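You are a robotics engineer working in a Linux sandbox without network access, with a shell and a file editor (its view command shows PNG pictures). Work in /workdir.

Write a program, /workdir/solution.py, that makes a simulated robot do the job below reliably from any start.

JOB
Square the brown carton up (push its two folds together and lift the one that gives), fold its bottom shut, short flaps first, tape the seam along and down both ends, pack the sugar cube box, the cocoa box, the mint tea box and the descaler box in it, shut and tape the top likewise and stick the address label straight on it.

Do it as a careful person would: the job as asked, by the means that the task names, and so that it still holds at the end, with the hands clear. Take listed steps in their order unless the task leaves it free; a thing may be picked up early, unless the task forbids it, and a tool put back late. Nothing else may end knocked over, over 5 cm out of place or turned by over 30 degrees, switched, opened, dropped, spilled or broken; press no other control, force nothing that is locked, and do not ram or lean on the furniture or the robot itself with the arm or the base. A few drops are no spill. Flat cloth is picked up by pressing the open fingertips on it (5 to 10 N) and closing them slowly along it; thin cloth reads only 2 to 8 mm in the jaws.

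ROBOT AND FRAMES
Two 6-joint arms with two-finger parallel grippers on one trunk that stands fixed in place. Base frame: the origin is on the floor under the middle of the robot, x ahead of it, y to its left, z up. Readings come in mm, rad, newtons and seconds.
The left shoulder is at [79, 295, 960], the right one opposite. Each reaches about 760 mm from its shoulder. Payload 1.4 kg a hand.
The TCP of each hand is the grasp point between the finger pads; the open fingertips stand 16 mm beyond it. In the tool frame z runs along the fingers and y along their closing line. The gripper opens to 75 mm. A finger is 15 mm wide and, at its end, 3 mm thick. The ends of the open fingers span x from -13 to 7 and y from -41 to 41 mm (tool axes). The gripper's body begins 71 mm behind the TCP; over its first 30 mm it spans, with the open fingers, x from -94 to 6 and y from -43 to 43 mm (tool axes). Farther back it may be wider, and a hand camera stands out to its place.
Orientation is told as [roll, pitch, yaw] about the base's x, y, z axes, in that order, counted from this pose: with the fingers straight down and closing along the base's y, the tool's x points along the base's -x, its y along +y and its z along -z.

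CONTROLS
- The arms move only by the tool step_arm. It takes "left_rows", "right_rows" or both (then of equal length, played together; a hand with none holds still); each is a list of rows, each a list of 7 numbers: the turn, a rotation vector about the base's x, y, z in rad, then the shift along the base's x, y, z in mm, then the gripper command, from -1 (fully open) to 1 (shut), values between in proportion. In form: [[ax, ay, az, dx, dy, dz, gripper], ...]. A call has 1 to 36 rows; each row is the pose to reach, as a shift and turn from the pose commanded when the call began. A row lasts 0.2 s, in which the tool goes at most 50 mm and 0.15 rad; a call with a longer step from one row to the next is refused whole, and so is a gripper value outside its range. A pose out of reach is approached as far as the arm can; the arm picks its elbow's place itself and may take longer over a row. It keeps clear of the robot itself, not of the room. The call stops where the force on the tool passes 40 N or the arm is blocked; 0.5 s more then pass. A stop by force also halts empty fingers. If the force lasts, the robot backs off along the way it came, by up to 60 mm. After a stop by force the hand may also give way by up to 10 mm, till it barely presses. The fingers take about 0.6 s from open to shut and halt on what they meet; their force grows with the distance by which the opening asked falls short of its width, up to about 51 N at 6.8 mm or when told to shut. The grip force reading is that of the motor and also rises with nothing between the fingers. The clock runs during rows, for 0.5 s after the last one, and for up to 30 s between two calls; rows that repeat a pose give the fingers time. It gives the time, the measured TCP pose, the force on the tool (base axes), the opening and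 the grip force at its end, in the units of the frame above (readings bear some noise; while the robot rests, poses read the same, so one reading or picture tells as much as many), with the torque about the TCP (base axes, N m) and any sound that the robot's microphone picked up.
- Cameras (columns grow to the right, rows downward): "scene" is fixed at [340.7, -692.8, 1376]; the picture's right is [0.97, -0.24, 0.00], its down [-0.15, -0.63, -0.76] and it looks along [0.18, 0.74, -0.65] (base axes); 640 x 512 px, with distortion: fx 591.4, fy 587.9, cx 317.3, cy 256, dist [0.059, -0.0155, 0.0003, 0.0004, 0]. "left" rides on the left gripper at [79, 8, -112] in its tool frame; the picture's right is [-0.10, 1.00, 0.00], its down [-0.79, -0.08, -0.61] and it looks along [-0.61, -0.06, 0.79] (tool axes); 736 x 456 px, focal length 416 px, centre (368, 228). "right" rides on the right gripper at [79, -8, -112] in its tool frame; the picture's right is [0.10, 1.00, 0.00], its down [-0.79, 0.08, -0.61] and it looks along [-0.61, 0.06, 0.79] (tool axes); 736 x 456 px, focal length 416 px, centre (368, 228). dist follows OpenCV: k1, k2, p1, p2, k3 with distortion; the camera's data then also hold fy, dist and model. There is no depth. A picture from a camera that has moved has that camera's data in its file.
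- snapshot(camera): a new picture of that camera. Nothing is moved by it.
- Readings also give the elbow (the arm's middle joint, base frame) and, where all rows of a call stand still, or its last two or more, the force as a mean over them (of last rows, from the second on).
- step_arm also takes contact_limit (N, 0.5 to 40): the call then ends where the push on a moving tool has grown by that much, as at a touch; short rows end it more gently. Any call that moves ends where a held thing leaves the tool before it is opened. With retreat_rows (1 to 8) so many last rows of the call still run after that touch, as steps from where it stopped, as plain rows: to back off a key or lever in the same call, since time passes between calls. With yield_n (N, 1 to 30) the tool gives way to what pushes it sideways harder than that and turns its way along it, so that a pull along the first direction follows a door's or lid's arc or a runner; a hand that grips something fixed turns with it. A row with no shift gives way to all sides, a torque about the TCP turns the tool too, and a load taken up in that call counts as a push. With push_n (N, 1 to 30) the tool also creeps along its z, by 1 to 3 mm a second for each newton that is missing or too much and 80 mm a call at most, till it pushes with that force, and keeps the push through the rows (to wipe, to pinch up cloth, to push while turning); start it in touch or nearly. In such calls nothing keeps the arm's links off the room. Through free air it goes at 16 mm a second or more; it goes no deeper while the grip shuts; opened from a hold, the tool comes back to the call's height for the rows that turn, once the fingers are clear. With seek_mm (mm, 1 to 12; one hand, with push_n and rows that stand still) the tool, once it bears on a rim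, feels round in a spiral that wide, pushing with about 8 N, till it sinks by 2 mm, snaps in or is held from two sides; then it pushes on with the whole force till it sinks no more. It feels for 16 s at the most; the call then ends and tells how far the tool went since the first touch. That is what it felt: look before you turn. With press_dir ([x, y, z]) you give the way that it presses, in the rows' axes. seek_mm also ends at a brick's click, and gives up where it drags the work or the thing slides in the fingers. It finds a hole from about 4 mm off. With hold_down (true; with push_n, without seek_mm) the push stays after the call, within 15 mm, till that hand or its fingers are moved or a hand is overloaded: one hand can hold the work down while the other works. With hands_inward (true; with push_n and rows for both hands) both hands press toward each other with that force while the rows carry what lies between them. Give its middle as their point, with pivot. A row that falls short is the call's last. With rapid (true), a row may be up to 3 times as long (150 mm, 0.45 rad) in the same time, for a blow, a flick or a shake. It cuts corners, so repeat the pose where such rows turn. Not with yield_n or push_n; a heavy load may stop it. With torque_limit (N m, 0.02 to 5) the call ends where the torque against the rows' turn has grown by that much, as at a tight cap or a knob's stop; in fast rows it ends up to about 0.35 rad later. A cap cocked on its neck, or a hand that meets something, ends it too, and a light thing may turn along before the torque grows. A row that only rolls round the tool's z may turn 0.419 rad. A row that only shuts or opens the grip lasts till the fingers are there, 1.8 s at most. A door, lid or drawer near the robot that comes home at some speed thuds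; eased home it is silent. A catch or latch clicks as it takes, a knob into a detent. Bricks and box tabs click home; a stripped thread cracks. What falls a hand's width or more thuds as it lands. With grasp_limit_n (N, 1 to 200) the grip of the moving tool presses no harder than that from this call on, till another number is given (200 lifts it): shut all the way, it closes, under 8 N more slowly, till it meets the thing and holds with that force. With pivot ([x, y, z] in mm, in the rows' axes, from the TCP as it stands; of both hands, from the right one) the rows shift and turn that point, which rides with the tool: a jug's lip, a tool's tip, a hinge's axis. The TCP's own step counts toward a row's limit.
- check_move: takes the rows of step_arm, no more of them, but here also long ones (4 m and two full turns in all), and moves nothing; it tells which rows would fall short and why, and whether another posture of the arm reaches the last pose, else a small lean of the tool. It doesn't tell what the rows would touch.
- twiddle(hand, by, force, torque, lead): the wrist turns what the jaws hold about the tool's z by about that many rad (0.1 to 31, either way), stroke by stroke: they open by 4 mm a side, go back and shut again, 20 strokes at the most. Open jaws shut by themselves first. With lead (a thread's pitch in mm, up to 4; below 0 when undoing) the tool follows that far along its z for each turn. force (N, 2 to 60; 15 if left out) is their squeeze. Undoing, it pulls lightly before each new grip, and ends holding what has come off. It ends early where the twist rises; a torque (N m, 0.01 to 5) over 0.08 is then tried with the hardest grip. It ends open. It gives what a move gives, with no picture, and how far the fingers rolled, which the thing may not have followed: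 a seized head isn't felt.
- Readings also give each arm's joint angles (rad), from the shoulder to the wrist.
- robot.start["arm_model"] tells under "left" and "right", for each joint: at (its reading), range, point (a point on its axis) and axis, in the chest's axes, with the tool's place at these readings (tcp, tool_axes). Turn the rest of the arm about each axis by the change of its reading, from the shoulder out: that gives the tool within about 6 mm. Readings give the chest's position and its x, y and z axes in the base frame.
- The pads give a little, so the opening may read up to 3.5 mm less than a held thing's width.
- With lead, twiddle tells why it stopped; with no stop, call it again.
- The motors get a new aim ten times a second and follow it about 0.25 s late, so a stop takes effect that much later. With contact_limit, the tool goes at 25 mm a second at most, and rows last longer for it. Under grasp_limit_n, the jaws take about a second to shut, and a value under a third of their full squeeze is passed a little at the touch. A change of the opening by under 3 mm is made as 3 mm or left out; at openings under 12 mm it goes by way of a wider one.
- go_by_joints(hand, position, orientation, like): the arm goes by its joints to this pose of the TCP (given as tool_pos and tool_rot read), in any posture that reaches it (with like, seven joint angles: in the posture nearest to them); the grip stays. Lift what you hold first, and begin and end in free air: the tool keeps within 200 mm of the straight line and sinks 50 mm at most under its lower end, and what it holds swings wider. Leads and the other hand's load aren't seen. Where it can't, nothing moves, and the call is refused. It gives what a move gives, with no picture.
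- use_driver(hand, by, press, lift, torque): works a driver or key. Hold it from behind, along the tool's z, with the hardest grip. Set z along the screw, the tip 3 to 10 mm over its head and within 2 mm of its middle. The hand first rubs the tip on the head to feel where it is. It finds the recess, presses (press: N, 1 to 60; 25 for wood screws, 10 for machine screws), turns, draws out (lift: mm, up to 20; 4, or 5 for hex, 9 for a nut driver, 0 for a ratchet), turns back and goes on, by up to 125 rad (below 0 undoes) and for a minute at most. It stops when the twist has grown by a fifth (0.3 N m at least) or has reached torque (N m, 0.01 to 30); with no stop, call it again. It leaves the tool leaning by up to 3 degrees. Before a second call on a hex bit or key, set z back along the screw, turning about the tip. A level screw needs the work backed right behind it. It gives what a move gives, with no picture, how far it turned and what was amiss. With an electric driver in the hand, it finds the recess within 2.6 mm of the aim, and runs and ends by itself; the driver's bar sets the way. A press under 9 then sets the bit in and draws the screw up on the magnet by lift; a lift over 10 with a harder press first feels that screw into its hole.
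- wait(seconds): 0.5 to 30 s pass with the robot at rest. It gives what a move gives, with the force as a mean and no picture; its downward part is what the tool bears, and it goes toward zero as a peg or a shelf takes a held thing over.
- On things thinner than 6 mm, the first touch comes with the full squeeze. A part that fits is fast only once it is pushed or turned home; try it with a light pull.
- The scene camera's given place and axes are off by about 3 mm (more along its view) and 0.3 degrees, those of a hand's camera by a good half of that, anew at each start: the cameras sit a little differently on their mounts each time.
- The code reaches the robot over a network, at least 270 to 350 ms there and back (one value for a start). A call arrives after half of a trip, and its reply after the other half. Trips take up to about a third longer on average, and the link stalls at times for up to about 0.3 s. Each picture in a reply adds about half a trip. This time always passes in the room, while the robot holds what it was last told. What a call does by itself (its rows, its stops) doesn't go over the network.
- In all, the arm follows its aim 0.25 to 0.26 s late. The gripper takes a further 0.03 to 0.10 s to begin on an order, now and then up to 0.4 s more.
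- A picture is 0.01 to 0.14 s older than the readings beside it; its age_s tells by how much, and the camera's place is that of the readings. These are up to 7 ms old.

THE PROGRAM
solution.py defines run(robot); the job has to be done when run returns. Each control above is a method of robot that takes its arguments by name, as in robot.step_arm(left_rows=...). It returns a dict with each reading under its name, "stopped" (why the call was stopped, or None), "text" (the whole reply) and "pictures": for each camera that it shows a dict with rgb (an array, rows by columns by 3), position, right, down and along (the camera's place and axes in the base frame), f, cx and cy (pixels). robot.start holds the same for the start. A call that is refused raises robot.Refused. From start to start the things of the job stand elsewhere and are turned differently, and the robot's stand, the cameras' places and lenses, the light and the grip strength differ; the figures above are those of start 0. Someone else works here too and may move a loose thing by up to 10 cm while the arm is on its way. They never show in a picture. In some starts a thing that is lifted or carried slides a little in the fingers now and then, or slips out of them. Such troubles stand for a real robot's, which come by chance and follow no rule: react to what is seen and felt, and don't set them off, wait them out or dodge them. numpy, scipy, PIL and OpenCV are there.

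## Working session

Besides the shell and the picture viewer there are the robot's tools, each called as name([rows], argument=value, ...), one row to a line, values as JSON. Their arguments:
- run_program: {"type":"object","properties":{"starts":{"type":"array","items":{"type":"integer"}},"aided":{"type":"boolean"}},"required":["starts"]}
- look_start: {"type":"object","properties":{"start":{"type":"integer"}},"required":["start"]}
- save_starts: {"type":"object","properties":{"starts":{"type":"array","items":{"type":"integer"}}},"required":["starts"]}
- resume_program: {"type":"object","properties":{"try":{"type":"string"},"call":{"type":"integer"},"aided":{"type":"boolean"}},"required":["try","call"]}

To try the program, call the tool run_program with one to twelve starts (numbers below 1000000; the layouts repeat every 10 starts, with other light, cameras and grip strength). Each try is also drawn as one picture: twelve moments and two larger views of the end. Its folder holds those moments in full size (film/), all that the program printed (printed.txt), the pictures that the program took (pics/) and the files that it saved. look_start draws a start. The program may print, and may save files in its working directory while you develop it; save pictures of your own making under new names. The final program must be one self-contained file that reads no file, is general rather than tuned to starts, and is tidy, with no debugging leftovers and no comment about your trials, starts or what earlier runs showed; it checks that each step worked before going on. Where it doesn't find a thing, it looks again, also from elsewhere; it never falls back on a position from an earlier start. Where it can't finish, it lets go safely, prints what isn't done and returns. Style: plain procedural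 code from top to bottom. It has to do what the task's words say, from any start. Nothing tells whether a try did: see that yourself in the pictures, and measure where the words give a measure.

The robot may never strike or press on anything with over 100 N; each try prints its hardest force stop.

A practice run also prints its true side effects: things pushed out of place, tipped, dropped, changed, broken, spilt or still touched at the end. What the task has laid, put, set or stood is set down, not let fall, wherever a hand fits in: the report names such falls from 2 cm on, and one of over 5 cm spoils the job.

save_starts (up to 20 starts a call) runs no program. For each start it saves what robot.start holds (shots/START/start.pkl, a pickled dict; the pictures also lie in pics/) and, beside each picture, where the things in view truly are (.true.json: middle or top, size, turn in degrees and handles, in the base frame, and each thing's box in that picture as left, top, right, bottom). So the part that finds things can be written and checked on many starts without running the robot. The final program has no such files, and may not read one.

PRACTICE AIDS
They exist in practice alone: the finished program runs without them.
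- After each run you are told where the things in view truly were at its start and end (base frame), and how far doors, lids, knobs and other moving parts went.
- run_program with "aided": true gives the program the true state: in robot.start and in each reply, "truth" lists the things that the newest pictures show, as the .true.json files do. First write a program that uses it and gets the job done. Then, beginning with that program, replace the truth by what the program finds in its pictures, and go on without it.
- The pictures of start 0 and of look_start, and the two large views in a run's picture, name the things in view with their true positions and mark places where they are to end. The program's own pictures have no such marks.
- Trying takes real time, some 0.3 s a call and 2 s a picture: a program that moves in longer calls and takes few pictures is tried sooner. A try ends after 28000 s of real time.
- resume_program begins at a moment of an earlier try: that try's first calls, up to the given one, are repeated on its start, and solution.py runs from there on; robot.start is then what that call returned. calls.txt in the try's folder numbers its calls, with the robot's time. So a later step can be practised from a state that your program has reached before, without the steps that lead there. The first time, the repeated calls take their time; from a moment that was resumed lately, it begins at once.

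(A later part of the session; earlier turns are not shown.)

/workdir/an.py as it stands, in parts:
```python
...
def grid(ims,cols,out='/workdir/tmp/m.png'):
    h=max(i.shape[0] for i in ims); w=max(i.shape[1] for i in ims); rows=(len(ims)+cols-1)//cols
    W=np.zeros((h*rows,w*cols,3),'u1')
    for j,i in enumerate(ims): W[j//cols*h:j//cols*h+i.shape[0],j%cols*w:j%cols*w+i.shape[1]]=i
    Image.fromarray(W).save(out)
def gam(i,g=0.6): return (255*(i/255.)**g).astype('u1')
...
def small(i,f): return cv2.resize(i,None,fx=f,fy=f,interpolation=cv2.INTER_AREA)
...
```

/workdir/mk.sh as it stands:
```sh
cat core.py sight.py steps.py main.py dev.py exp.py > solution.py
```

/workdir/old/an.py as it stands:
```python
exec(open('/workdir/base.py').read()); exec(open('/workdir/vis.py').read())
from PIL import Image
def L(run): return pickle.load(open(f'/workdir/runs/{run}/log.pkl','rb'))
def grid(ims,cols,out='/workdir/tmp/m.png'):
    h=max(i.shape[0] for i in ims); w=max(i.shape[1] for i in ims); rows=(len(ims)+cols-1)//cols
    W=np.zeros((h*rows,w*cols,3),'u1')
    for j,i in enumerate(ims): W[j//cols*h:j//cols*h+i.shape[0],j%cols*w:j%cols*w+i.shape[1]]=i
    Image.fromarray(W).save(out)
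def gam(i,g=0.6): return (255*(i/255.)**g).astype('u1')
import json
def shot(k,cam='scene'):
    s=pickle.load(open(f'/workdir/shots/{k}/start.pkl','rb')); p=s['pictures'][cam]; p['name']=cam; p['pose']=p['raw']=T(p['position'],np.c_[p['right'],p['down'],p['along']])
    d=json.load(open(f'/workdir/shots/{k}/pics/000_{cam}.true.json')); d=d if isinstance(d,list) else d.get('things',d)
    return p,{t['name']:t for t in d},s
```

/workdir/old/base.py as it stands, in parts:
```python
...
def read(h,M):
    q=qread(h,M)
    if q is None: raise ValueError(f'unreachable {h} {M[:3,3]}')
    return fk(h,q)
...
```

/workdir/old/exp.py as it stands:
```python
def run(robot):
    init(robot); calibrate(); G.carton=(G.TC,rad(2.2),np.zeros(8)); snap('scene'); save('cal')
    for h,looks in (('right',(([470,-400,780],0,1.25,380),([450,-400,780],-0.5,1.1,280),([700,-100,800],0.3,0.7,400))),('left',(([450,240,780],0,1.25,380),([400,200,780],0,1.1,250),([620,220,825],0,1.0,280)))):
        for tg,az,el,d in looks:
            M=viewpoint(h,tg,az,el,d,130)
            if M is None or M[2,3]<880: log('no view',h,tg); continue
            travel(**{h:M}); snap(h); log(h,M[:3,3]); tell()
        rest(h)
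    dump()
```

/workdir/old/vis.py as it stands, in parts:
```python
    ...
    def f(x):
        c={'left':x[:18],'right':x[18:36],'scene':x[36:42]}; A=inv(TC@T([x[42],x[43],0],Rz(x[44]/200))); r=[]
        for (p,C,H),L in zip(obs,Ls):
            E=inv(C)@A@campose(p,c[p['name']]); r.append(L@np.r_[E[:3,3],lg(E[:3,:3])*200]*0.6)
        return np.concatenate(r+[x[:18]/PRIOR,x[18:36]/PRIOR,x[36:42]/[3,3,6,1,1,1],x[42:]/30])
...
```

```bash
cd /workdir; grep -h "TAIL\|^  sounds" runs/187_start*/dbg.txt | cut -c1-50,200-330 | head -0; for d in runs/187_start*; do echo $d $(grep -h "TAIL" $d/dbg.txt); done; python3 tmp/lean.py 187; grep -v "fold_lean\|best of" runs/187_start1015/dbg.txt | awk '/^== 9 /{f=1} f' | cut -c1-200 | sed -n 1,150p
```

```text
runs/187_start1012 TAIL 60 TAIL 80
runs/187_start1015 TAIL 4 TAIL 4 TAIL 4 TAIL 4 TAIL 24
runs/187_start1017 TAIL 4 TAIL 24 TAIL 4 TAIL 20
runs/187_start132 TAIL 60 TAIL 80
runs/187_start133 TAIL 60 TAIL 80
runs/187_start135 TAIL 64 TAIL 80
runs/187_start136 TAIL 60 TAIL 80
runs/187_start137 TAIL 64 TAIL 80
runs/187_start139 TAIL 64 TAIL 80
runs/187_start147 TAIL 68 TAIL 80
0 187_start1015 9 -110 (123,39,61) (112,23,62) (112,12,63) (111,3,63) (111,-0,63) | 4 -1
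0 187_start1015 9 -110 (126,38,61) (112,22,63) (111,12,63) (113,3,63) (113,0,63) | 4 -1
0 187_start1015 9 -111 (123,40,62) (111,23,63) (111,14,63) (110,4,63) (110,0,63) | 4 -1
1 187_start1017 9 -112 (121,35,62) (112,18,63) (111,8,63) (111,0,63) | 3 -1
1 187_start1015 9 -110 (122,42,62) (109,24,63) (109,13,64) (109,3,64) (109,-0,64) | 4 -2
1 187_start1015 9 -111 (124,44,62) (83,57,68) (81,58,69) (80,58,70) (79,57,70) (79,57,71) | 6 -1
2 187_start1012 9 -114 (123,38,62) (116,20,62) (115,8,62) (116,-0,62) | 3 -1
2 187_start136 21 -115 (121,39,62) (116,21,62) (115,7,63) (115,-6,63) | 1 -1
2 187_start147 9 -111 (122,34,61) (113,16,63) (113,6,63) (113,1,63) | 4 -1
2 187_start1012 21 -115 (122,37,62) (115,19,62) (112,-2,63) | 4 -1
2 187_start133 9 -116 (126,38,61) (111,20,63) (110,8,64) (111,2,64) | 4 -0
2 187_start147 21 -110 (123,41,62) (116,23,63) (115,10,63) (114,-8,64) | 0 64
3 187_start139 21 -117 (125,35,60) (113,19,61) (113,10,62) (113,-0,62) | 4 -2
3 187_start132 21 -114 (125,35,61) (120,18,62) (119,6,62) (119,-8,63) | 1 -1
3 187_start132 9 -114 (126,37,61) (111,20,62) (111,9,63) (111,-0,63) | 4 -0
3 187_start139 9 -117 (125,38,61) (113,21,63) (113,10,63) (114,0,63) | 4 -0
3 187_start137 9 -112 (122,39,62) (111,20,63) (111,9,63) (110,1,63) | 3 -1
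3 187_start136 9 -116 (121,42,62) (110,26,63) (110,12,63) (110,5,63) (110,-0,63) | 4 -1
3 187_start135 9 -114 (119,40,62) (109,24,64) (109,12,64) (109,3,64) (108,-1,64) | 4 -1
3 187_start137 21 -112 (123,40,62) (112,22,63) (112,9,63) (111,-6,64) | 1 -0
3 187_start135 21 -114 (121,40,62) (114,19,63) (113,3,64) (114,-2,64) | 1 -0
3 187_start133 21 -114 (123,37,62) (114,20,63) (114,7,64) (113,-3,65) | 1 -1
== 9 tape the seam 47s 20:13:04
  shove [496.6 -86.7] [490. -85.] [147. 145.]
  route left 1 16 lack 0 
#206 t=593 L [364.5 -12.3 881.5] e=[-0.5  1.2 -1. ] F=[-1.6  3.7  0.5] w=0.0; 
  route right 1 3 lack 0 
#207 t=597 R [ 611.5 -174.8  900. ] e=[2.8 2.3 5.6] F=[ 4.3 -1.4  1.2] w=0.0; 
  carton ['scene'] [0.1 0.1] [ 0.2 -0.1  0.   0.   0.   0. ] seen 0.41 agree 1.00 doubt 0.5 cover 31570
  SEE carton [497. -87. 877.] 147 sk 87 [44 97 43 85  0  0  0  0]
#209 t=599 L [378.5 -22.7 882. ] e=[-0.7  0.1 -0.4] F=[-1.7  3.7  1.2] w=0.0; R [ 593.8 -169.2  889.1] e=[-0.6 -1.3 -5.5] F=[11.  -3.5 -0.4] w=0.0; 
#210 t=601 R [ 593.2 -168.2  893. ] e=[-1.3 -0.4 -1.5] F=[-0.7 -0.2 -2. ] w=0.0; 
#211 t=602 R [ 594.2 -167.8  894.4] e=[-0.3  0.1 -0.1] F=[ 3.6 -1.5 -0.6] w=0.0; 
#212 t=605 L [388.8 -31.6 887.3] e=[-10.4  17.9 -15.9] F=[-5.6  4.4 -0.8] w=0.0; R [ 579.8 -158.1  893. ] e=[ 26.1 -21.    0.2] F=[ 5.2 -3.4  0.5] w=0.0; 
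#213 t=608 L [385.1 -29.6 886.9] e=[ -8.8  15.8 -17. ] F=[-3.3 -1.9  0.4] w=0.0; R [ 575.9 -159.5  899.8] e=[ 27.8 -19.6   5.2] F=[ 0.1 -0.2  0.3] w=0.0; 
#214 t=611 L [361.5  -6.7 880. ] e=[ 0.4  0.5 -2.6] F=[ 3.3 -4.7 -1.2] w=0.0; R [ 600.5 -178.9  902.2] e=[-0.1  0.8  7.8] F=[-10.3   4.1  -0.1] w=0.0; 
  route left 1 25 lack 0 
#215 t=618 L [245.1 526.8 996.4] e=[-0.6  0.3 -1.1] F=[ 0.2 -1.9 -1.7] w=0.0; 
#216 t=623 R [ 171.9 -445.4 1002.6] e=[ 2.5 -0.7  2.8] F=[ 2.  -1.2  2.4] w=0.0; 
  carton ['scene'] [ 2.4 -1.4] [ 1.6  0.1 -0.1 -0.1 -0.   0. ] seen 1.00 agree 0.96 doubt 0.4 cover 60893
  SEE carton [492. -86. 877.] 147 sk 87 [44 97 43 85  0  0  0  0]
#218 t=627 R [ 433.4 -491.7  964.9] e=[ 1.2 -0.1  3.6] F=[-8.   2.2 -3.3] w=74.8; 
  locate tape gun ['right'] [0.1 0.3 0. ] seen 0.97 agree 0.92 fill 0.96 doubt 0.2
  SEE tape gun [ 657. -453.  779.] 41
#220 t=632 R [ 498.  -555.7  849.5] e=[ 5.9 -2.   7.5] F=[-8.9  6.5 -1.4] w=49.7; 
#221 t=633 R [ 494.9 -555.2  845.8] e=[ 2.6 -1.3  3.8] F=[ 1.7 -1.1  1.7] w=49.7; 
#222 t=635 R [ 491.7 -554.   784.9] e=[-0.7 -0.   0.9] F=[0.2 0.1 0.6] w=49.7; 
#223 t=636 R [ 491.6 -553.9  772.2] e=[-0.8  0.1  0.2] F=[ 1.8 -0.1  1.9] w=49.7; 
#224 t=639 R [ 492.1 -554.4  771.5] e=[-0.4 -0.4 -0.5] F=[-2.8  1.9  1. ] w=21.8; 
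#225 t=640 R [ 491.8 -552.8  804.6] e=[-0.8  1.4 -7.4] F=[-1.   1.7 -6.4] w=21.8; 
  route right 1 8 lack 0 
#226 t=649 R [ 638.9 -175.3 1174.7] e=[-1.3  0.2  2.7] F=[-1.8  0.4 -2.8] w=21.8; 
  route left 1 4 lack 0 
#227 t=655 L [ 451.7  -61.6 1010. ] e=[-1.2 -1.3 -2.3] F=[ 6.1 -4.2  2.5] w=74.8; 
  gun aside 7 score 11.2
#229 t=658 R [ 650.7 -175.5 1086.6] e=[-1.6 -0.3  3.5] F=[ 2.6 -1.  -1. ] w=21.8; 
  carton ['scene'] [ 0. -0.] [-0.  -0.  -0.4  0.  -0.   0. ] seen 0.55 agree 0.98 doubt 0.5 cover 43719
  SEE carton [492. -86. 877.] 147 sk 87 [43 97 43 85  0  0  0  0]
#231 t=660 L [ 454.1  -61.7 1011.4] e=[ 1.4 -1.5 -0.9] F=[ 2.6 -3.4  1.6] w=74.8; 
#232 t=662 L [ 452.5  -59.3 1007.2] e=[-0.4  1.  -5.2] F=[ 5.  -3.8  1.7] w=74.8; 
#233 t=663 L [ 453.   -58.7 1012.4] e=[0.2 1.5 0.1] F=[ 1.2 -0.7 -0.1] w=74.8; 
#234 t=664 L [453.  -60.1 994.2] e=[ 0.3  0.2 -0.2] F=[ 6.2 -6.   2.5] w=74.8; 
#235 t=666 L [451.9 -58.  981.7] e=[1.3 0.1 5.1] F=[ 2.7 -2.8  1.6] w=71.7; 
#236 t=667 L [449.9 -58.4 970.6] e=[ 6.4 -7.1 20.6] F=[ 5.2 -3.2  7.2] w=63.8; 
#237 t=669 L [450.5 -57.  956.1] e=[ 15.2 -13.4  32. ] F=[ 7.3 -5.4  9.9] w=53.7; 
#238 t=670 L [449.6 -56.3 948.1] e=[ 20.5 -18.5  42.2] F=[ 3.2 -2.7 10.3] w=44.4; 
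#239 t=672 L [448.6 -56.5 936.8] e=[ 25.8 -24.6  46.6] F=[ 1.8 -0.2 10.5] w=38.1; 
#240 t=673 L [448.4 -55.  930.4] e=[ 31.8 -28.9  51.5] F=[ 4.9 -4.  12.7] w=34.1; 
  carton ['scene'] [0.6 2.1] [-0.2 -0.1] seen 0.53 agree 0.83 doubt 0.4 cover 39181
  SEE carton [493. -84. 877.] 146 sk 87 [90 90 90 90  0  0  0  0]
  straddle -0.19818591158420668 36.01573898002846
#242 t=676 R [ 636.3 -162.2 1066.7] e=[ 1.8 -0.6 -6.4] F=[ 9.2 -1.6 -3.5] w=21.8; 
#243 t=677 R [ 634.2 -162.1 1072.2] e=[-0.2 -0.6 -0.8] F=[ 5.3  0.1 -3.9] w=21.8; 
#244 t=681 R [ 623.6 -154.2 1068.9] e=[ 23.5 -21.4  19.3] F=[ 5.7 -2.5 -3.9] w=21.8; ['heard: rip']
  roll [  -2.1 -110.3    2.9] 1
  touch [  -2.1 -110.3    2.9]
#245 t=684 R [ 624.9 -154.6 1098.9] e=[ 23.6 -23.   11.6] F=[ 3.4 -3.1 -8. ] w=21.8; ['heard: rip, rip']
  roll [  -2.9 -108.3   33.7] 3
#246 t=686 R [ 620.  -151.9 1107.2] e=[ 18.7 -20.8  12.9] F=[ 8.9 -3.7 -4.4] w=21.8; 
  roll [   0.6 -108.3   40.6] 3
#247 t=687 R [ 619.9 -152.1 1110.1] e=[ 18.7 -20.7   8.5] F=[ 2.9 -2.4 -6.8] w=21.8; 
  roll [  -0.3 -108.7   43.4] 3
#248 t=688 R [ 620.3 -152.1 1113.4] e=[ 18.7 -20.7   8.9] F=[ 2.4 -2.6 -7.1] w=21.8; 
  roll [  -0.6 -108.8   46.8] 3
#249 t=689 R [ 620.5 -150.4 1118.5] e=[ 18.5 -19.2  10.5] F=[ 2.6 -1.7 -5.7] w=21.8; 
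  roll [   1.1 -107.9   51.9] 3
#250 t=691 R [ 607.3 -137.2 1124.8] e=[ 5.9 -5.6 11.5] F=[ 1.9 -0.4 -5.4] w=21.8; 
  roll [  1.3 -76.7  61.4] 2
#251 t=694 R [ 582.8 -127.8 1124.5] e=[-2.3  1.4 57.2] F=[ 5.  -0.6  4.7] w=21.8; ['heard: rip']
  roll [ -4.2 -61.2  58.8] 4
#252 t=696 R [ 564.1 -112.9 1126.5] e=[ 3.7 -2.2 60.3] F=[ 5.5 -1.2  1.6] w=21.8; ['heard: rip']
  roll [  1.4 -43.6  59.3] 4
#253 t=699 R [ 538.3  -96.7 1125.8] e=[ 4.3 -1.5 60.3] F=[5.3 0.  3.3] w=21.8; ['heard: rip']
  roll [  0.8 -13.5  58.5] 3
#254 t=702 L [440.8 -48.4 979.1] e=[-0.3  1.4 -0.2] F=[-0.1  0.3 -2.8] w=34.1; 
  route left 1 3 lack 0 
#255 t=706 L [545.1  66.9 987.4] e=[-0.3  2.4  5.8] F=[-3.4  0.5  0.6] w=0.0; 
#256 t=712 R [ 458.7  -46.1 1124.8] e=[12.6 -0.5 79. ] F=[4.8 0.9 4.4] w=21.8; ['heard: rip, rip']
  roll [-4.3 20.2 57.6] 6
#257 t=718 R [ 384.7    6.8 1102.9] e=[16.5  4.8 89. ] F=[3.  0.7 3.5] w=21.8; ['heard: rip, rip']
  roll [-3.5 50.8 55.9] 8
#258 t=722 R [ 319.7   52.5 1064.4] e=[14.   5.2 78.9] F=[ 1.4 -0.5  5.1] w=21.8; ['heard: rip']
  roll [-2.8 80.3 55.6] 9
#259 t=725 R [ 312.3   57.1 1066.6] e=[ 6.1 -2.1 49.4] F=[-0.2 -2.6 -2.4] w=21.8; ['heard: rip']
  roll [-1.5 88.9 57.7] 10
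#260 t=728 L [532.  -24.6 950.7] e=[1.5 2.2 8.1] F=[3.9 0.  1.5] w=0.0; 
#261 t=729 L [529.1 -26.5 939.4] e=[-1.5  0.2 -3.4] F=[ 0.9 -0.4  0. ] w=0.0; 
#262 t=730 L [530.4 -27.1 940.5] e=[-0.2 -0.3 -2.2] F=[ 1.7  0.8 -0.2] w=0.0; 
#263 t=732 L [530.6 -27.2 941. ] e=[-0.1 -0.4 -1.7] F=[ 0.   1.4 -1.4] w=0.0; 
  PIC steady 264
#265 t=736 L [526.4 -24.6 925.9] e=[ 15.8 -21.   75.4] F=[-0.9  0.  11.7] w=0.0; 
#266 t=738 R [ 308.    64.5 1065.9] e=[ 4.8 -1.7 36.8] F=[-0.4 -2.6 -0.9] w=21.8; 
  roll [ 6.4 96.3 56.8] 7
#267 t=739 R [ 300.4   65.9 1067.6] e=[ 4.3 -0.6 38.7] F=[ 2.8  3.2 -1.6] w=21.8; 
  roll [  5.5 103.4  58.2] 3
#268 t=740 R [ 292.4   66.7 1065.3] e=[ 3.8 -1.  33.7] F=[ 2.4  1.8 -1.8] w=21.8; 
  roll [  0.4 110.1  56.5] 3
#269 t=742 R [ 285.4   70.8 1063.3] e=[-0.3  1.8 34.3] F=[ 0.3  1.7 -1.8] w=21.8; 
  roll [  0.9 118.2  54.3] 2
#270 t=743 R [ 281.5   72.  1055.1] e=[-7.3  5.9 21.6] F=[ 0.3 -0.4 -1.2] w=21.8; ['heard: rip']
  roll [ -4.  122.9  45.8] 5
  far
  PIC 271
#272 t=746 R [ 272.6   83.6 1035.9] e=[-2.4  0.3  6.2] F=[ 1.1 -1.4 -0.1] w=21.8; 
  roll [  7.  125.7  38.5] 1
#273 t=749 R [ 278.2   73.5 1014.6] e=[-17.   14.    9.5] F=[-2.6  1.6 -0.5] w=21.8; 
  roll [ -3.2 112.3  21.8] 3
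#274 t=751 R [ 279.6   74.6 1004.3] e=[-16.7  13.6   9.2] F=[-3.8  1.8 -0.1] w=21.8; 
  roll [ -2.3 111.4  12.1] 4
#275 t=753 R [279.6  76.8 994.7] e=[-17.6  14.8   9.6] F=[-3.7  1.8 -2. ] w=21.8; 
  roll [ -0.1 112.6   2.6] 4
#276 t=754 R [279.7  77.  992.2] e=[-17.5  15.    9.7] F=[-3.2  3.  -1. ] w=21.8; 
  roll [  0.2 112.6   0. ] 4
  down 112.60618370338332 0.01915813049312476
  PIC 277
#278 t=758 R [ 304.1   59.8 1025.2] e=[-14.2   9.2   1.4] F=[-4.8  3.  -7.4] w=21.8; 
  roll [  2.8 112.8   0.7] 2
#279 t=761 R [ 317.4   49.  1041. ] e=[-16.   10.3   1.6] F=[-3.   3.2 -8.1] w=21.8; 
  roll [  2.3 113.7   3.1] 1
#280 t=763 R [ 331.7   38.8 1053.3] e=[-16.   11.    0.4] F=[-2.8  3.2 -7.1] w=21.8; ['heard: snap']
  roll [  1.8 115.9   3.9] 0
  sounds [' rip, rip', ' rip rip rip rip, rip rip, rip rip rip rip', ' ']
#281 t=765 R [ 335.2   33.9 1059.4] e=[-1.  -2.6  1.7] F=[ 0.1  0.6 -6.7] w=21.8; 
#282 t=768 L [529.3 -28.1 957.3] e=[-1.4 -1.3 -6.5] F=[ 5.1 -1.9 -2.1] w=0.0; 
#283 t=774 L [246.2 524.7 995.8] e=[ 0.6 -1.7 -1.6] F=[2.7 2.5 1.2] w=0.0; 
#284 t=776 R [ 328.7   37.6 1150.2] e=[-1.7 -2.7  2.7] F=[ 1.6  0.6 -7.4] w=21.8; 
  route right 2 29 lack 0 
#285 t=786 R [ 523.7 -519.7  869.8] e=[33.1 33.  52.8] F=[-3.3  2.8 -3.7] w=21.8; 
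#286 t=787 R [ 493.5 -555.7  826.2] e=[ 1.2 -2.   9.2] F=[ 0.3  1.2 -2.7] w=21.8; 
#287 t=788 R [ 494.7 -556.5  801.9] e=[ 2.4 -2.8  9.9] F=[ 3.3 -3.2 -2.9] w=21.8; 
#288 t=790 R [ 494.8 -556.8  798.7] e=[ 2.6 -3.1  6.7] F=[-0.2  0.4 -2.1] w=22.0; 
#289 t=792 R [ 500.9 -557.6  793. ] e=[ 9.1 -3.8 18. ] F=[-5.1  3.8  0.2] w=22.0; 
#290 t=794 R [ 496.  -557.2  774.7] e=[ 3.8 -3.4  2.7] F=[-2.6  1.8 -0. ] w=22.0; 
#291 t=796 R [ 495.6 -556.3  773.5] e=[ 3.4 -2.5  1.5] F=[ 1.4 -0.9  0.4] w=49.9; 
#292 t=798 R [ 491.6 -553.5  835.9] e=[-1.1  0.6 -6.1] F=[ 0.1 -0.2 -2.2] w=49.9; 
#293 t=801 R [ 170.6 -447.7 1001. ] e=[ 1.  -3.   1.1] F=[ 1.7 -1.2  1.7] w=49.9; 
  carton ['scene'] [ 3.8 -6.2] [3.3 0. ] seen 1.00 agree 0.80 doubt 0.4 cover 54739
  SEE carton [497. -91. 877.] 150 sk 87 [90 90 90 90  0  0  0  0]
  seam [1. 1. 1. 1. 1. 1. 1. 1. 1. 1. 1. 1. 1.]
#296 t=808 L [363.1  -0.5 983. ] e=[-2.4 -1.8 -0.4] F=[-4.3  3.7 -0.9] w=74.8; 
#298 t=813 L [244.2 527.3 996.4] e=[-1.5  0.9 -1. ] F=[2.3 2.5 1.4] w=74.8; 
  tail [0. 0. 0. 0. 0. 0. 0. 0. 0. 0. 0. 0. 0. 0. 0. 0. 0. 0. 0.]
  TAIL 4
TROUBLE the tape does not go down the far end [('tape_logged', 1514), ('tape', 1249)]
  carton ['scene'] [0.1 0. ] [ 0.2 -0.1] seen 1.00 agree 0.80 doubt 0.4 cover 54049
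  carton ['scene'] [ 4.5 -4.1] [ 3.2 -0.1] seen 1.00 agree 0.80 doubt 0.4 cover 54049
  carton ['scene'] [ 4.5 -3.7] [ 3.1 -0.2 -8.4 18.1  0.1  0. ] seen 1.00 agree 0.85 doubt 0.4 cover 52336
  SEE carton [497. -91. 877.] 150 sk 87 [90 90 90 90  0  0  0  0]
  locate descaler box ['scene'] [34.5 97.5  1.4] seen 0.77 agree 0.00 fill 0.05 doubt 58.3
  locate cocoa box ['scene'] [ 0.3 -0.4 -0. ] seen 0.43 agree 1.00 fill 0.80 doubt 2.0
  SEE cocoa box [413. 258. 770.] -13
  locate sugar cube box ['scene'] [223.5 -64.5  -1.2] seen 0.16 agree 0.00 fill 0.01 doubt 58.3
```

```bash
cd /workdir; cat pv.py; python3 - <<'E'
exec(open('an.py').read())
import glob
for run in('187_start1015','187_start1017','187_start135'):
    print(run,[l.split()[-1] for l in open(f'runs/{run}/dbg.txt') if 'PIC' in l]); print(' '.join(f.split('/')[-1][:-4] for f in sorted(glob.glob(f'runs/{run}/pics/*.png'))[60:140]))
E
```

```text
import sys,glob
from PIL import Image,ImageDraw
import numpy as np
run=sys.argv[1]; lo,hi=int(sys.argv[2]),int(sys.argv[3]); cams=sys.argv[4].split(',') if len(sys.argv)>4 else ['scene']; f=float(sys.argv[5]) if len(sys.argv)>5 else 0.6
fs=[p for p in sorted(glob.glob(f'runs/{run}/pics/*.png')) if lo<=int(p.split('/')[-1].split('_')[0])<=hi and p[:-4].split('_')[-1] in cams]
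ims=[]
for p in fs:
    i=Image.open(p).convert('RGB'); a=(255*(np.array(i)/255.)**0.7).astype('u1'); i=Image.fromarray(a).resize((int(i.width*f),int(i.height*f))); ImageDraw.Draw(i).text((3,3),p.split('/')[-1],fill=(255,255,0)); ims.append(i)
w=max(i.width for i in ims); h=max(i.height for i in ims); c=min(len(ims),max(1,1600//w)); W=Image.new('RGB',(w*c,h*((len(ims)+c-1)//c)))
for k,i in enumerate(ims): W.paste(i,(k%c*w,k//c*h))
W.save('tmp/m.png'); print(len(ims))
187_start1015 ['264', '271', '277', '362', '368', '375', '455', '463', '469', '552', '558', '564', '653', '660', '666']
335_scene 336_scene 338_left 340_scene 341_scene 344_scene 354_scene 356_right 368_left 370_scene 379_scene 404_scene 410_scene 417_scene 436_scene 437_scene 439_left 442_left 444_scene 445_scene 447_right 459_left 461_scene 473_scene 499_scene 507_scene 513_scene 530_scene 531_scene 533_left 535_scene 536_scene 539_scene 548_scene 550_right 561_left 563_scene 572_scene 596_scene 602_scene 608_scene 625_scene 626_scene 628_left 630_scene 631_scene 634_scene 644_scene 646_right 660_left 662_scene 674_scene 697_scene 704_scene 710_scene 727_scene 728_scene 730_left 733_left
187_start1017 ['326', '335', '340']
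268_right 270_scene 272_right 274_scene 275_scene 276_scene 278_right 280_scene 282_right 284_scene 286_right 288_scene 289_scene 290_scene 292_right 307_right 318_left 320_scene 333_scene 364_scene 373_scene 378_scene 399_scene 400_scene 401_scene 402_scene 404_left 407_left 409_scene 410_scene 413_scene 423_scene 426_scene 436_scene 439_scene 449_scene 451_left 453_scene 454_scene 457_scene 467_scene 470_scene 480_scene 483_scene 493_scene 495_left 497_scene 498_scene 501_scene 511_scene 514_scene 524_scene 527_scene 537_scene 539_left
187_start135 ['322', '331', '337', '662', '668', '673']
305_scene 307_right 316_left 318_scene 332_scene 361_scene 370_scene 376_scene 395_scene 396_scene 398_left 402_scene 410_scene 413_scene 427_scene 430_scene 438_scene 441_scene 453_scene 456_scene 467_scene 472_left 478_scene 487_left 490_left 497_scene 505_left 509_left 513_scene 514_scene 516_left 519_scene 532_scene 537_left 544_scene 553_left 557_left 564_scene 573_left 576_scene 588_scene 590_scene 603_scene 606_scene 627_scene 629_scene 640_scene 643_scene 653_scene 655_right 665_left 667_scene 679_scene 702_scene 708_scene 713_scene 728_scene 729_scene 731_left 734_right 753_scene 755_left 761_scene 763_scene 767_scene 768_scene 770_scene 794_scene 795_scene
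```

```bash
cd /workdir; ls runs/187_start1015/pics | grep png | sed -n 45,66p | tr '\n' ' '; python3 - <<'E'
exec(open('an.py').read())
def im(run,n): return gam(np.array(Image.open(f'runs/{run}/pics/{n}.png').convert('RGB')),0.65)
def crop(i): return cv2.resize(i[90:400,150:480],None,fx=1.5,fy=1.5,interpolation=cv2.INTER_CUBIC)
r='187_start1015'
grid([crop(im(r,n)) for n in('404_scene','410_scene','417_scene')]+[small(im(r,'439_left'),0.67)]+[crop(im('187_start135',n)) for n in('361_scene','370_scene','376_scene')]+[small(im('187_start135','398_left'),0.67)],4)
E
```

```text
182_scene.png 192_scene.png 194_scene.png 209_scene.png 211_scene.png 227_scene.png 229_right.png 246_scene.png 255_scene.png 257_right.png 266_left.png 269_scene.png 280_scene.png 304_scene.png 311_scene.png 317_scene.png 335_scene.png 336_scene.png 338_left.png 340_scene.png 341_scene.png 344_scene.png 
```

View /workdir/tmp/m.png

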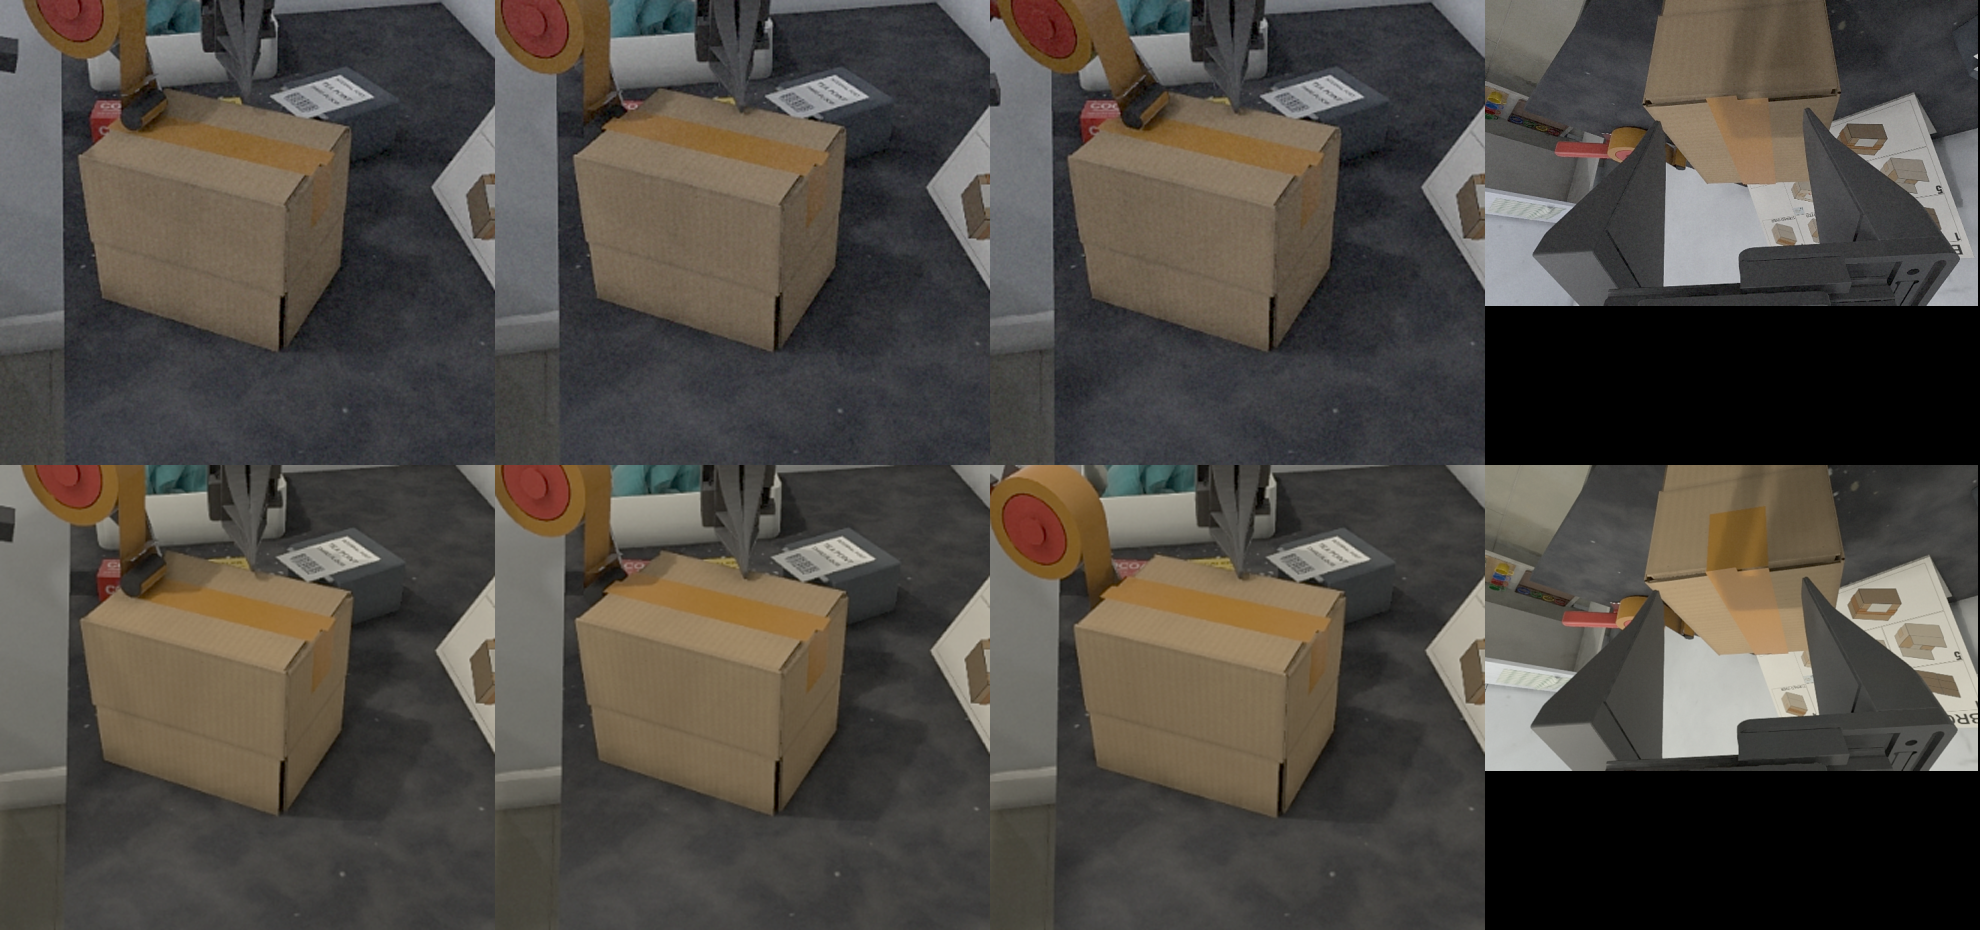

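```bash
cd /workdir; python3 - <<'E'
exec(open('an.py').read())
def im(run,n): return gam(np.array(Image.open(f'runs/{run}/pics/{n}.png').convert('RGB')),0.65)
def crop(i,x=130,y=40): return cv2.resize(i[y:y+190,x:x+190],None,fx=2.5,fy=2.5,interpolation=cv2.INTER_CUBIC)
def lf(i): return cv2.resize(i[0:300,220:540],None,fx=1.5,fy=1.5)
out=[]
for r,ns,xy in(('187_start1015',('304_scene','311_scene','317_scene','338_left'),(120,40)),('187_start135',('361_scene','370_scene','376_scene','398_left'),(120,40)),('187_start1017',('364_scene','373_scene','378_scene','404_left'),(170,20))):
    out+=[crop(im(r,n),*xy) for n in ns[:3]]+[lf(im(r,ns[3]))]
grid(out,4)
E
```

```text
(no output)
```

View /workdir/tmp/m.png

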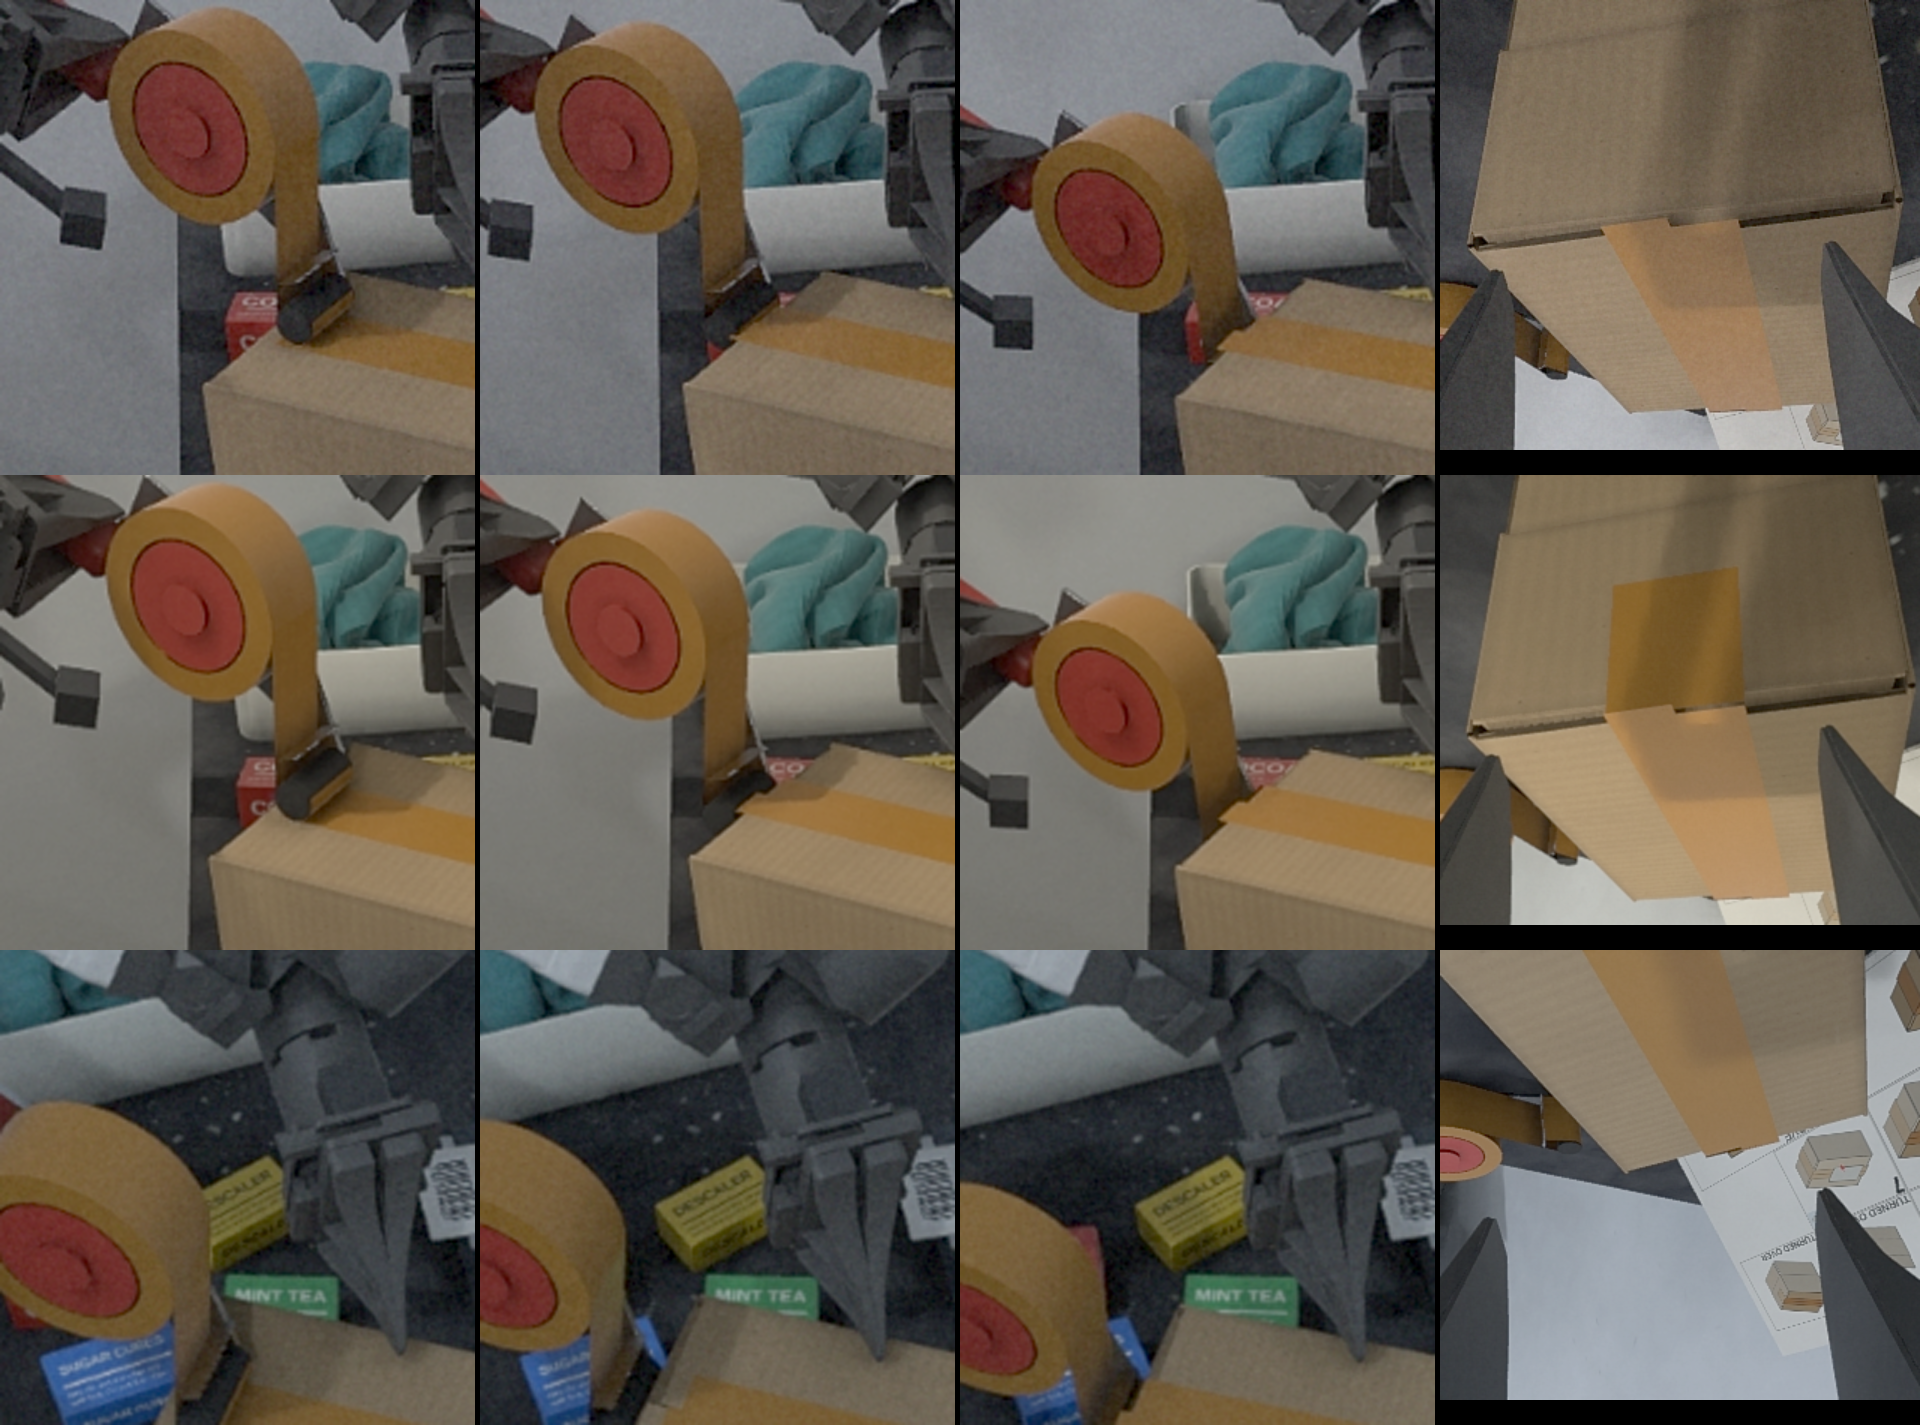

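```bash
cd /workdir; grep SAVED runs/187_start1015/dbg.txt | tail -3; grep SAVED runs/187_start1017/dbg.txt | tail -3; cp exp.py exp_log.py
cat > mkexp.sh <<'E'
# usage: mkexp.sh "CASES dict" "extra python"
cp exp_log.py exp.py; echo "CASES=$1" >> exp.py; printf "%s\n" "$2" >> exp.py; sh mk.sh
E
sh mkexp.sh "{'187_start1015/st_8':9}" "RETRY=0
def hook(case):
    global WALL_LEAN,place_for_taping
    old=place_for_taping
    def place_for_taping():
        global WALL_LEAN
        old(); WALL_LEAN=rad(68)
"; grep -v "fold_lean\|best of" runs/187_start1017/dbg.txt | awk '/^== 8 /{f=1} f' | grep -v "^  locate .* box\|SEE .* box" | cut -c1-180 | sed -n 1,75p
```

```text
SAVED 6 call 173
SAVED 7 call 190
SAVED 8 call 205
SAVED 6 call 213
SAVED 7 call 226
SAVED 8 call 269
== 8 turn the tape gun 56s 20:13:59
  carry 0 [ 0.6  0.  -0.8]
#227 t=657 R [ 506.5 -444.3  966.8] e=[1.3 1.3 5.5] F=[-7.3  2.5 -3.1] w=75.0; 
  locate tape gun ['right'] [ 7.5  2.5 -0. ] seen 0.86 agree 0.38 fill 0.64 doubt 3.8
#229 t=660 R [ 243.1 -510.9 1001.8] e=[ 0.5 -0.5  0.8] F=[ 2.8 -1.7  2. ] w=75.0; 
  locate tape gun ['scene'] [1.5 0.4 0. ] seen 0.54 agree 0.80 fill 0.95 doubt 3.2
  SEE tape gun [ 607. -300.  779.] 97
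#231 t=664 R [ 507.9 -444.2  964.6] e=[0.2 0.8 3.3] F=[-9.5  3.5 -4.6] w=75.0; 
  locate tape gun ['right'] [ 7.6  2.4 -0. ] seen 0.83 agree 0.38 fill 0.65 doubt 3.7
#233 t=668 R [ 242.8 -509.9 1001.8] e=[0.1 0.6 0.8] F=[ 3.  -2.6  2.2] w=75.0; 
  locate tape gun ['scene'] [-11.2  -2.1  -0.3] seen 0.43 agree 1.00 fill 1.00 doubt 3.6
  SEE tape gun [ 639. -319.  779.] 80
#235 t=671 R [ 492.7 -445.9  968.1] e=[3.3 1.6 6.8] F=[-8.1  3.  -3.6] w=75.0; 
  locate tape gun ['right'] [15.1  3.1  0.2] seen 0.83 agree 0.53 fill 0.63 doubt 3.7
#237 t=675 R [ 240.8 -507.8 1003.2] e=[-1.8  2.6  2.2] F=[ 2.  -1.9  2.3] w=75.0; 
  locate tape gun ['scene'] [-0.4 -0.  -0. ] seen 0.43 agree 1.00 fill 1.00 doubt 3.1
  SEE tape gun [ 640. -320.  779.] 79
TROUBLE the tape gun is not to be seen from near [('turn_gun', 1138), ('carry_gun', 1130), ('take_gun', 1116)]
  carton ['scene'] [ 0.  -0.1] [ 0.   0.   1.6 -0.2 -0.4  1.8] seen 1.00 agree 0.99 doubt 0.3 cover 47554
  SEE carton [500. -77. 877.] 143 sk 87 [ 46 103  42  98   0   0   0   0]
  locate label ['scene'] [ 0.   0.1 -0. ] seen 1.00 agree 1.00 fill 0.96 doubt 0.6
  SEE label [686. 150. 825.] -9
  carry 0 [ 0.6  0.  -0.8]
#241 t=682 R [ 492.5 -447.8  962.5] e=[ 3.6 -0.3  1.1] F=[-5.4  2.9 -1.9] w=75.0; 
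  locate tape gun ['right'] [16.2  3.3  0.2] seen 0.84 agree 0.39 fill 0.62 doubt 3.9
#243 t=685 R [ 242.9 -508.4 1001.1] e=[ 0.1  2.1 -0. ] F=[ 2.7 -1.7  1.6] w=75.0; 
  locate tape gun ['scene'] [7.1 0.8 0.2] seen 0.47 agree 0.93 fill 0.98 doubt 3.6
  SEE tape gun [ 621. -307.  779.] 90
#245 t=689 R [ 501.6 -446.   960.8] e=[ 1.1  0.6 -0.6] F=[-11.7   3.7  -4.6] w=75.0; 
  locate tape gun ['right'] [11.7  3.8  0.1] seen 0.83 agree 0.33 fill 0.63 doubt 3.8
#247 t=692 R [ 241.5 -509.7 1000.8] e=[-1.4  0.8 -0.3] F=[-0.3 -0.2 -0.2] w=75.0; 
  locate tape gun ['scene'] [-6.7 -0.8 -0.2] seen 0.43 agree 1.00 fill 1.00 doubt 3.6
  SEE tape gun [ 639. -319.  779.] 79
#249 t=696 R [ 492.9 -444.4  960.8] e=[ 3.5  3.1 -0.6] F=[-6.3  2.4 -3.4] w=75.0; 
  locate tape gun ['right'] [15.6  3.6  0.2] seen 0.83 agree 0.47 fill 0.63 doubt 3.9
#251 t=699 R [ 242.1 -507.8 1000.5] e=[-0.7  2.7 -0.6] F=[ 3.3 -1.8  0.8] w=75.0; 
  locate tape gun ['scene'] [11.6  2.3  0.3] seen 0.50 agree 0.87 fill 0.94 doubt 4.0
  locate tape gun ['scene'] [-34.9  23.5  -1.2] seen 0.46 agree 1.00 fill 0.99 doubt 1.2
  SEE tape gun [ 675. -455.  779.] 9
TROUBLE the tape gun is not to be seen from near [('turn_gun', 1138), ('carry_gun', 1130), ('take_gun', 1116)]
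  carton ['scene'] [0.1 0. ] [-0.   0.  -0.2  0.4 -0.4  0. ] seen 1.00 agree 0.99 doubt 0.3 cover 47521
  SEE carton [500. -77. 877.] 143 sk 87 [ 45 103  42  98   0   0   0   0]
  locate label ['scene'] [-0. -0.  0.] seen 1.00 agree 1.00 fill 0.96 doubt 0.6
  SEE label [686. 150. 825.] -9
  carry 0 [ 0.6  0.  -0.8]
#255 t=708 R [ 431.3 -411.1  961.8] e=[2.3 0.9 0.4] F=[ 1.4 -1.5  1.7] w=75.0; 
  locate tape gun ['right'] [6.1 2.5 0. ] seen 0.75 agree 0.91 fill 0.96 doubt 0.3
  SEE tape gun [ 682. -449.  779.] 10
#257 t=712 R [ 481.1 -450.7  841.6] e=[-1.5  0.5 -0.4] F=[1.1 0.1 1.8] w=50.0; 
#258 t=713 R [ 480.5 -451.4  783.7] e=[-2.1 -0.3 -0.3] F=[-0.9  0.2  2.3] w=50.0; 
#259 t=714 R [ 482.6 -450.7  783.6] e=[ 0.1  0.4 -0.4] F=[-3.1  1.1  0.4] w=50.0; 
#260 t=716 R [ 482.3 -450.8  771.3] e=[-0.2  0.3 -0.7] F=[-0.2 -1.4  1.6] w=50.0; 
#261 t=718 R [ 482.  -450.7  769.8] e=[-0.5  0.4 -2.2] F=[-0.1 -1.   2.6] w=21.9; 
#262 t=720 R [ 484.5 -451.2  809.8] e=[ 2.  -0.1 -2.2] F=[ 0.7 -0.5 -8.5] w=21.9; 
  route right 1 5 lack 0 
#263 t=724 R [ 504.  -545.4  819.9] e=[ 2.5 -1.7  2.9] F=[-5.6  5.7 -4.2] w=21.9; 
#264 t=725 R [ 501.6 -543.5  793.9] e=[-0.   0.2  1.9] F=[-4.2  4.4 -3.4] w=21.9; 
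#265 t=726 R [ 500.9 -543.   791.6] e=[-0.7  0.8 -0.4] F=[-6.   5.4 -3.7] w=21.9; 
#266 t=728 R [ 502.9 -544.4  775.7] e=[ 1.3 -0.6  0.7] F=[-0.2 -1.  -3. ] w=21.9; 
#267 t=729 R [ 502.7 -545.5  771.3] e=[ 1.  -1.7 -0.8] F=[-4.1  4.   1.8] w=21.9; 
#268 t=732 R [ 504.5 -546.4  770.1] e=[ 2.9 -2.7 -1.9] F=[-2.7  2.4  1.2] w=49.8; 
#269 t=733 R [ 501.7 -543.5  837.8] e=[-0.   0.4 -4.2] F=[-1.4  1.7 -2.2] w=49.8; 
SAVED 8 call 269
== 9 tape the seam 68s 20:14:54
#270 t=737 R [ 432.4 -474.7  957.5] e=[-1.4  1.4 -4. ] F=[ 3.3 -2.7  1.5] w=74.9; 
  locate tape gun ['right'] [ 3.5 -5.6  0. ] seen 0.93 agree 0.76 fill 0.98 doubt 0.3
  SEE tape gun [ 625. -389.  779.] 63
#272 t=742 R [ 510.5 -545.8  843.8] e=[ 1.3 -2.1  1.8] F=[-5.4  4.5 -1.3] w=49.8; 
#273 t=744 R [ 507.6 -544.8  784.9] e=[-1.6 -1.2  0.9] F=[1.  0.5 2.3] w=49.8; 
#274 t=745 R [ 509.1 -545.   782.6] e=[-0.1 -1.3 -1.4] F=[-0.9  0.8  0.3] w=49.8; 
#275 t=746 R [ 508.7 -543.3  783. ] e=[-0.5  0.5 -1. ] F=[ 0.9 -1.5  0.4] w=49.8; 
#276 t=748 R [ 508.  -544.1  772.8] e=[-1.2 -0.2  0.8] F=[-4.2  3.1  1.9] w=49.8; 
#277 t=750 R [ 507.9 -543.2  772.7] e=[-1.3  0.6  0.7] F=[-5.1  3.6  1.4] w=21.9; 
#278 t=752 R [ 510.8 -542.2  805.6] e=[ 1.7  1.7 -6.4] F=[ 4.2 -2.6 -6.2] w=21.9; 
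  route right 1 8 lack 1 
```

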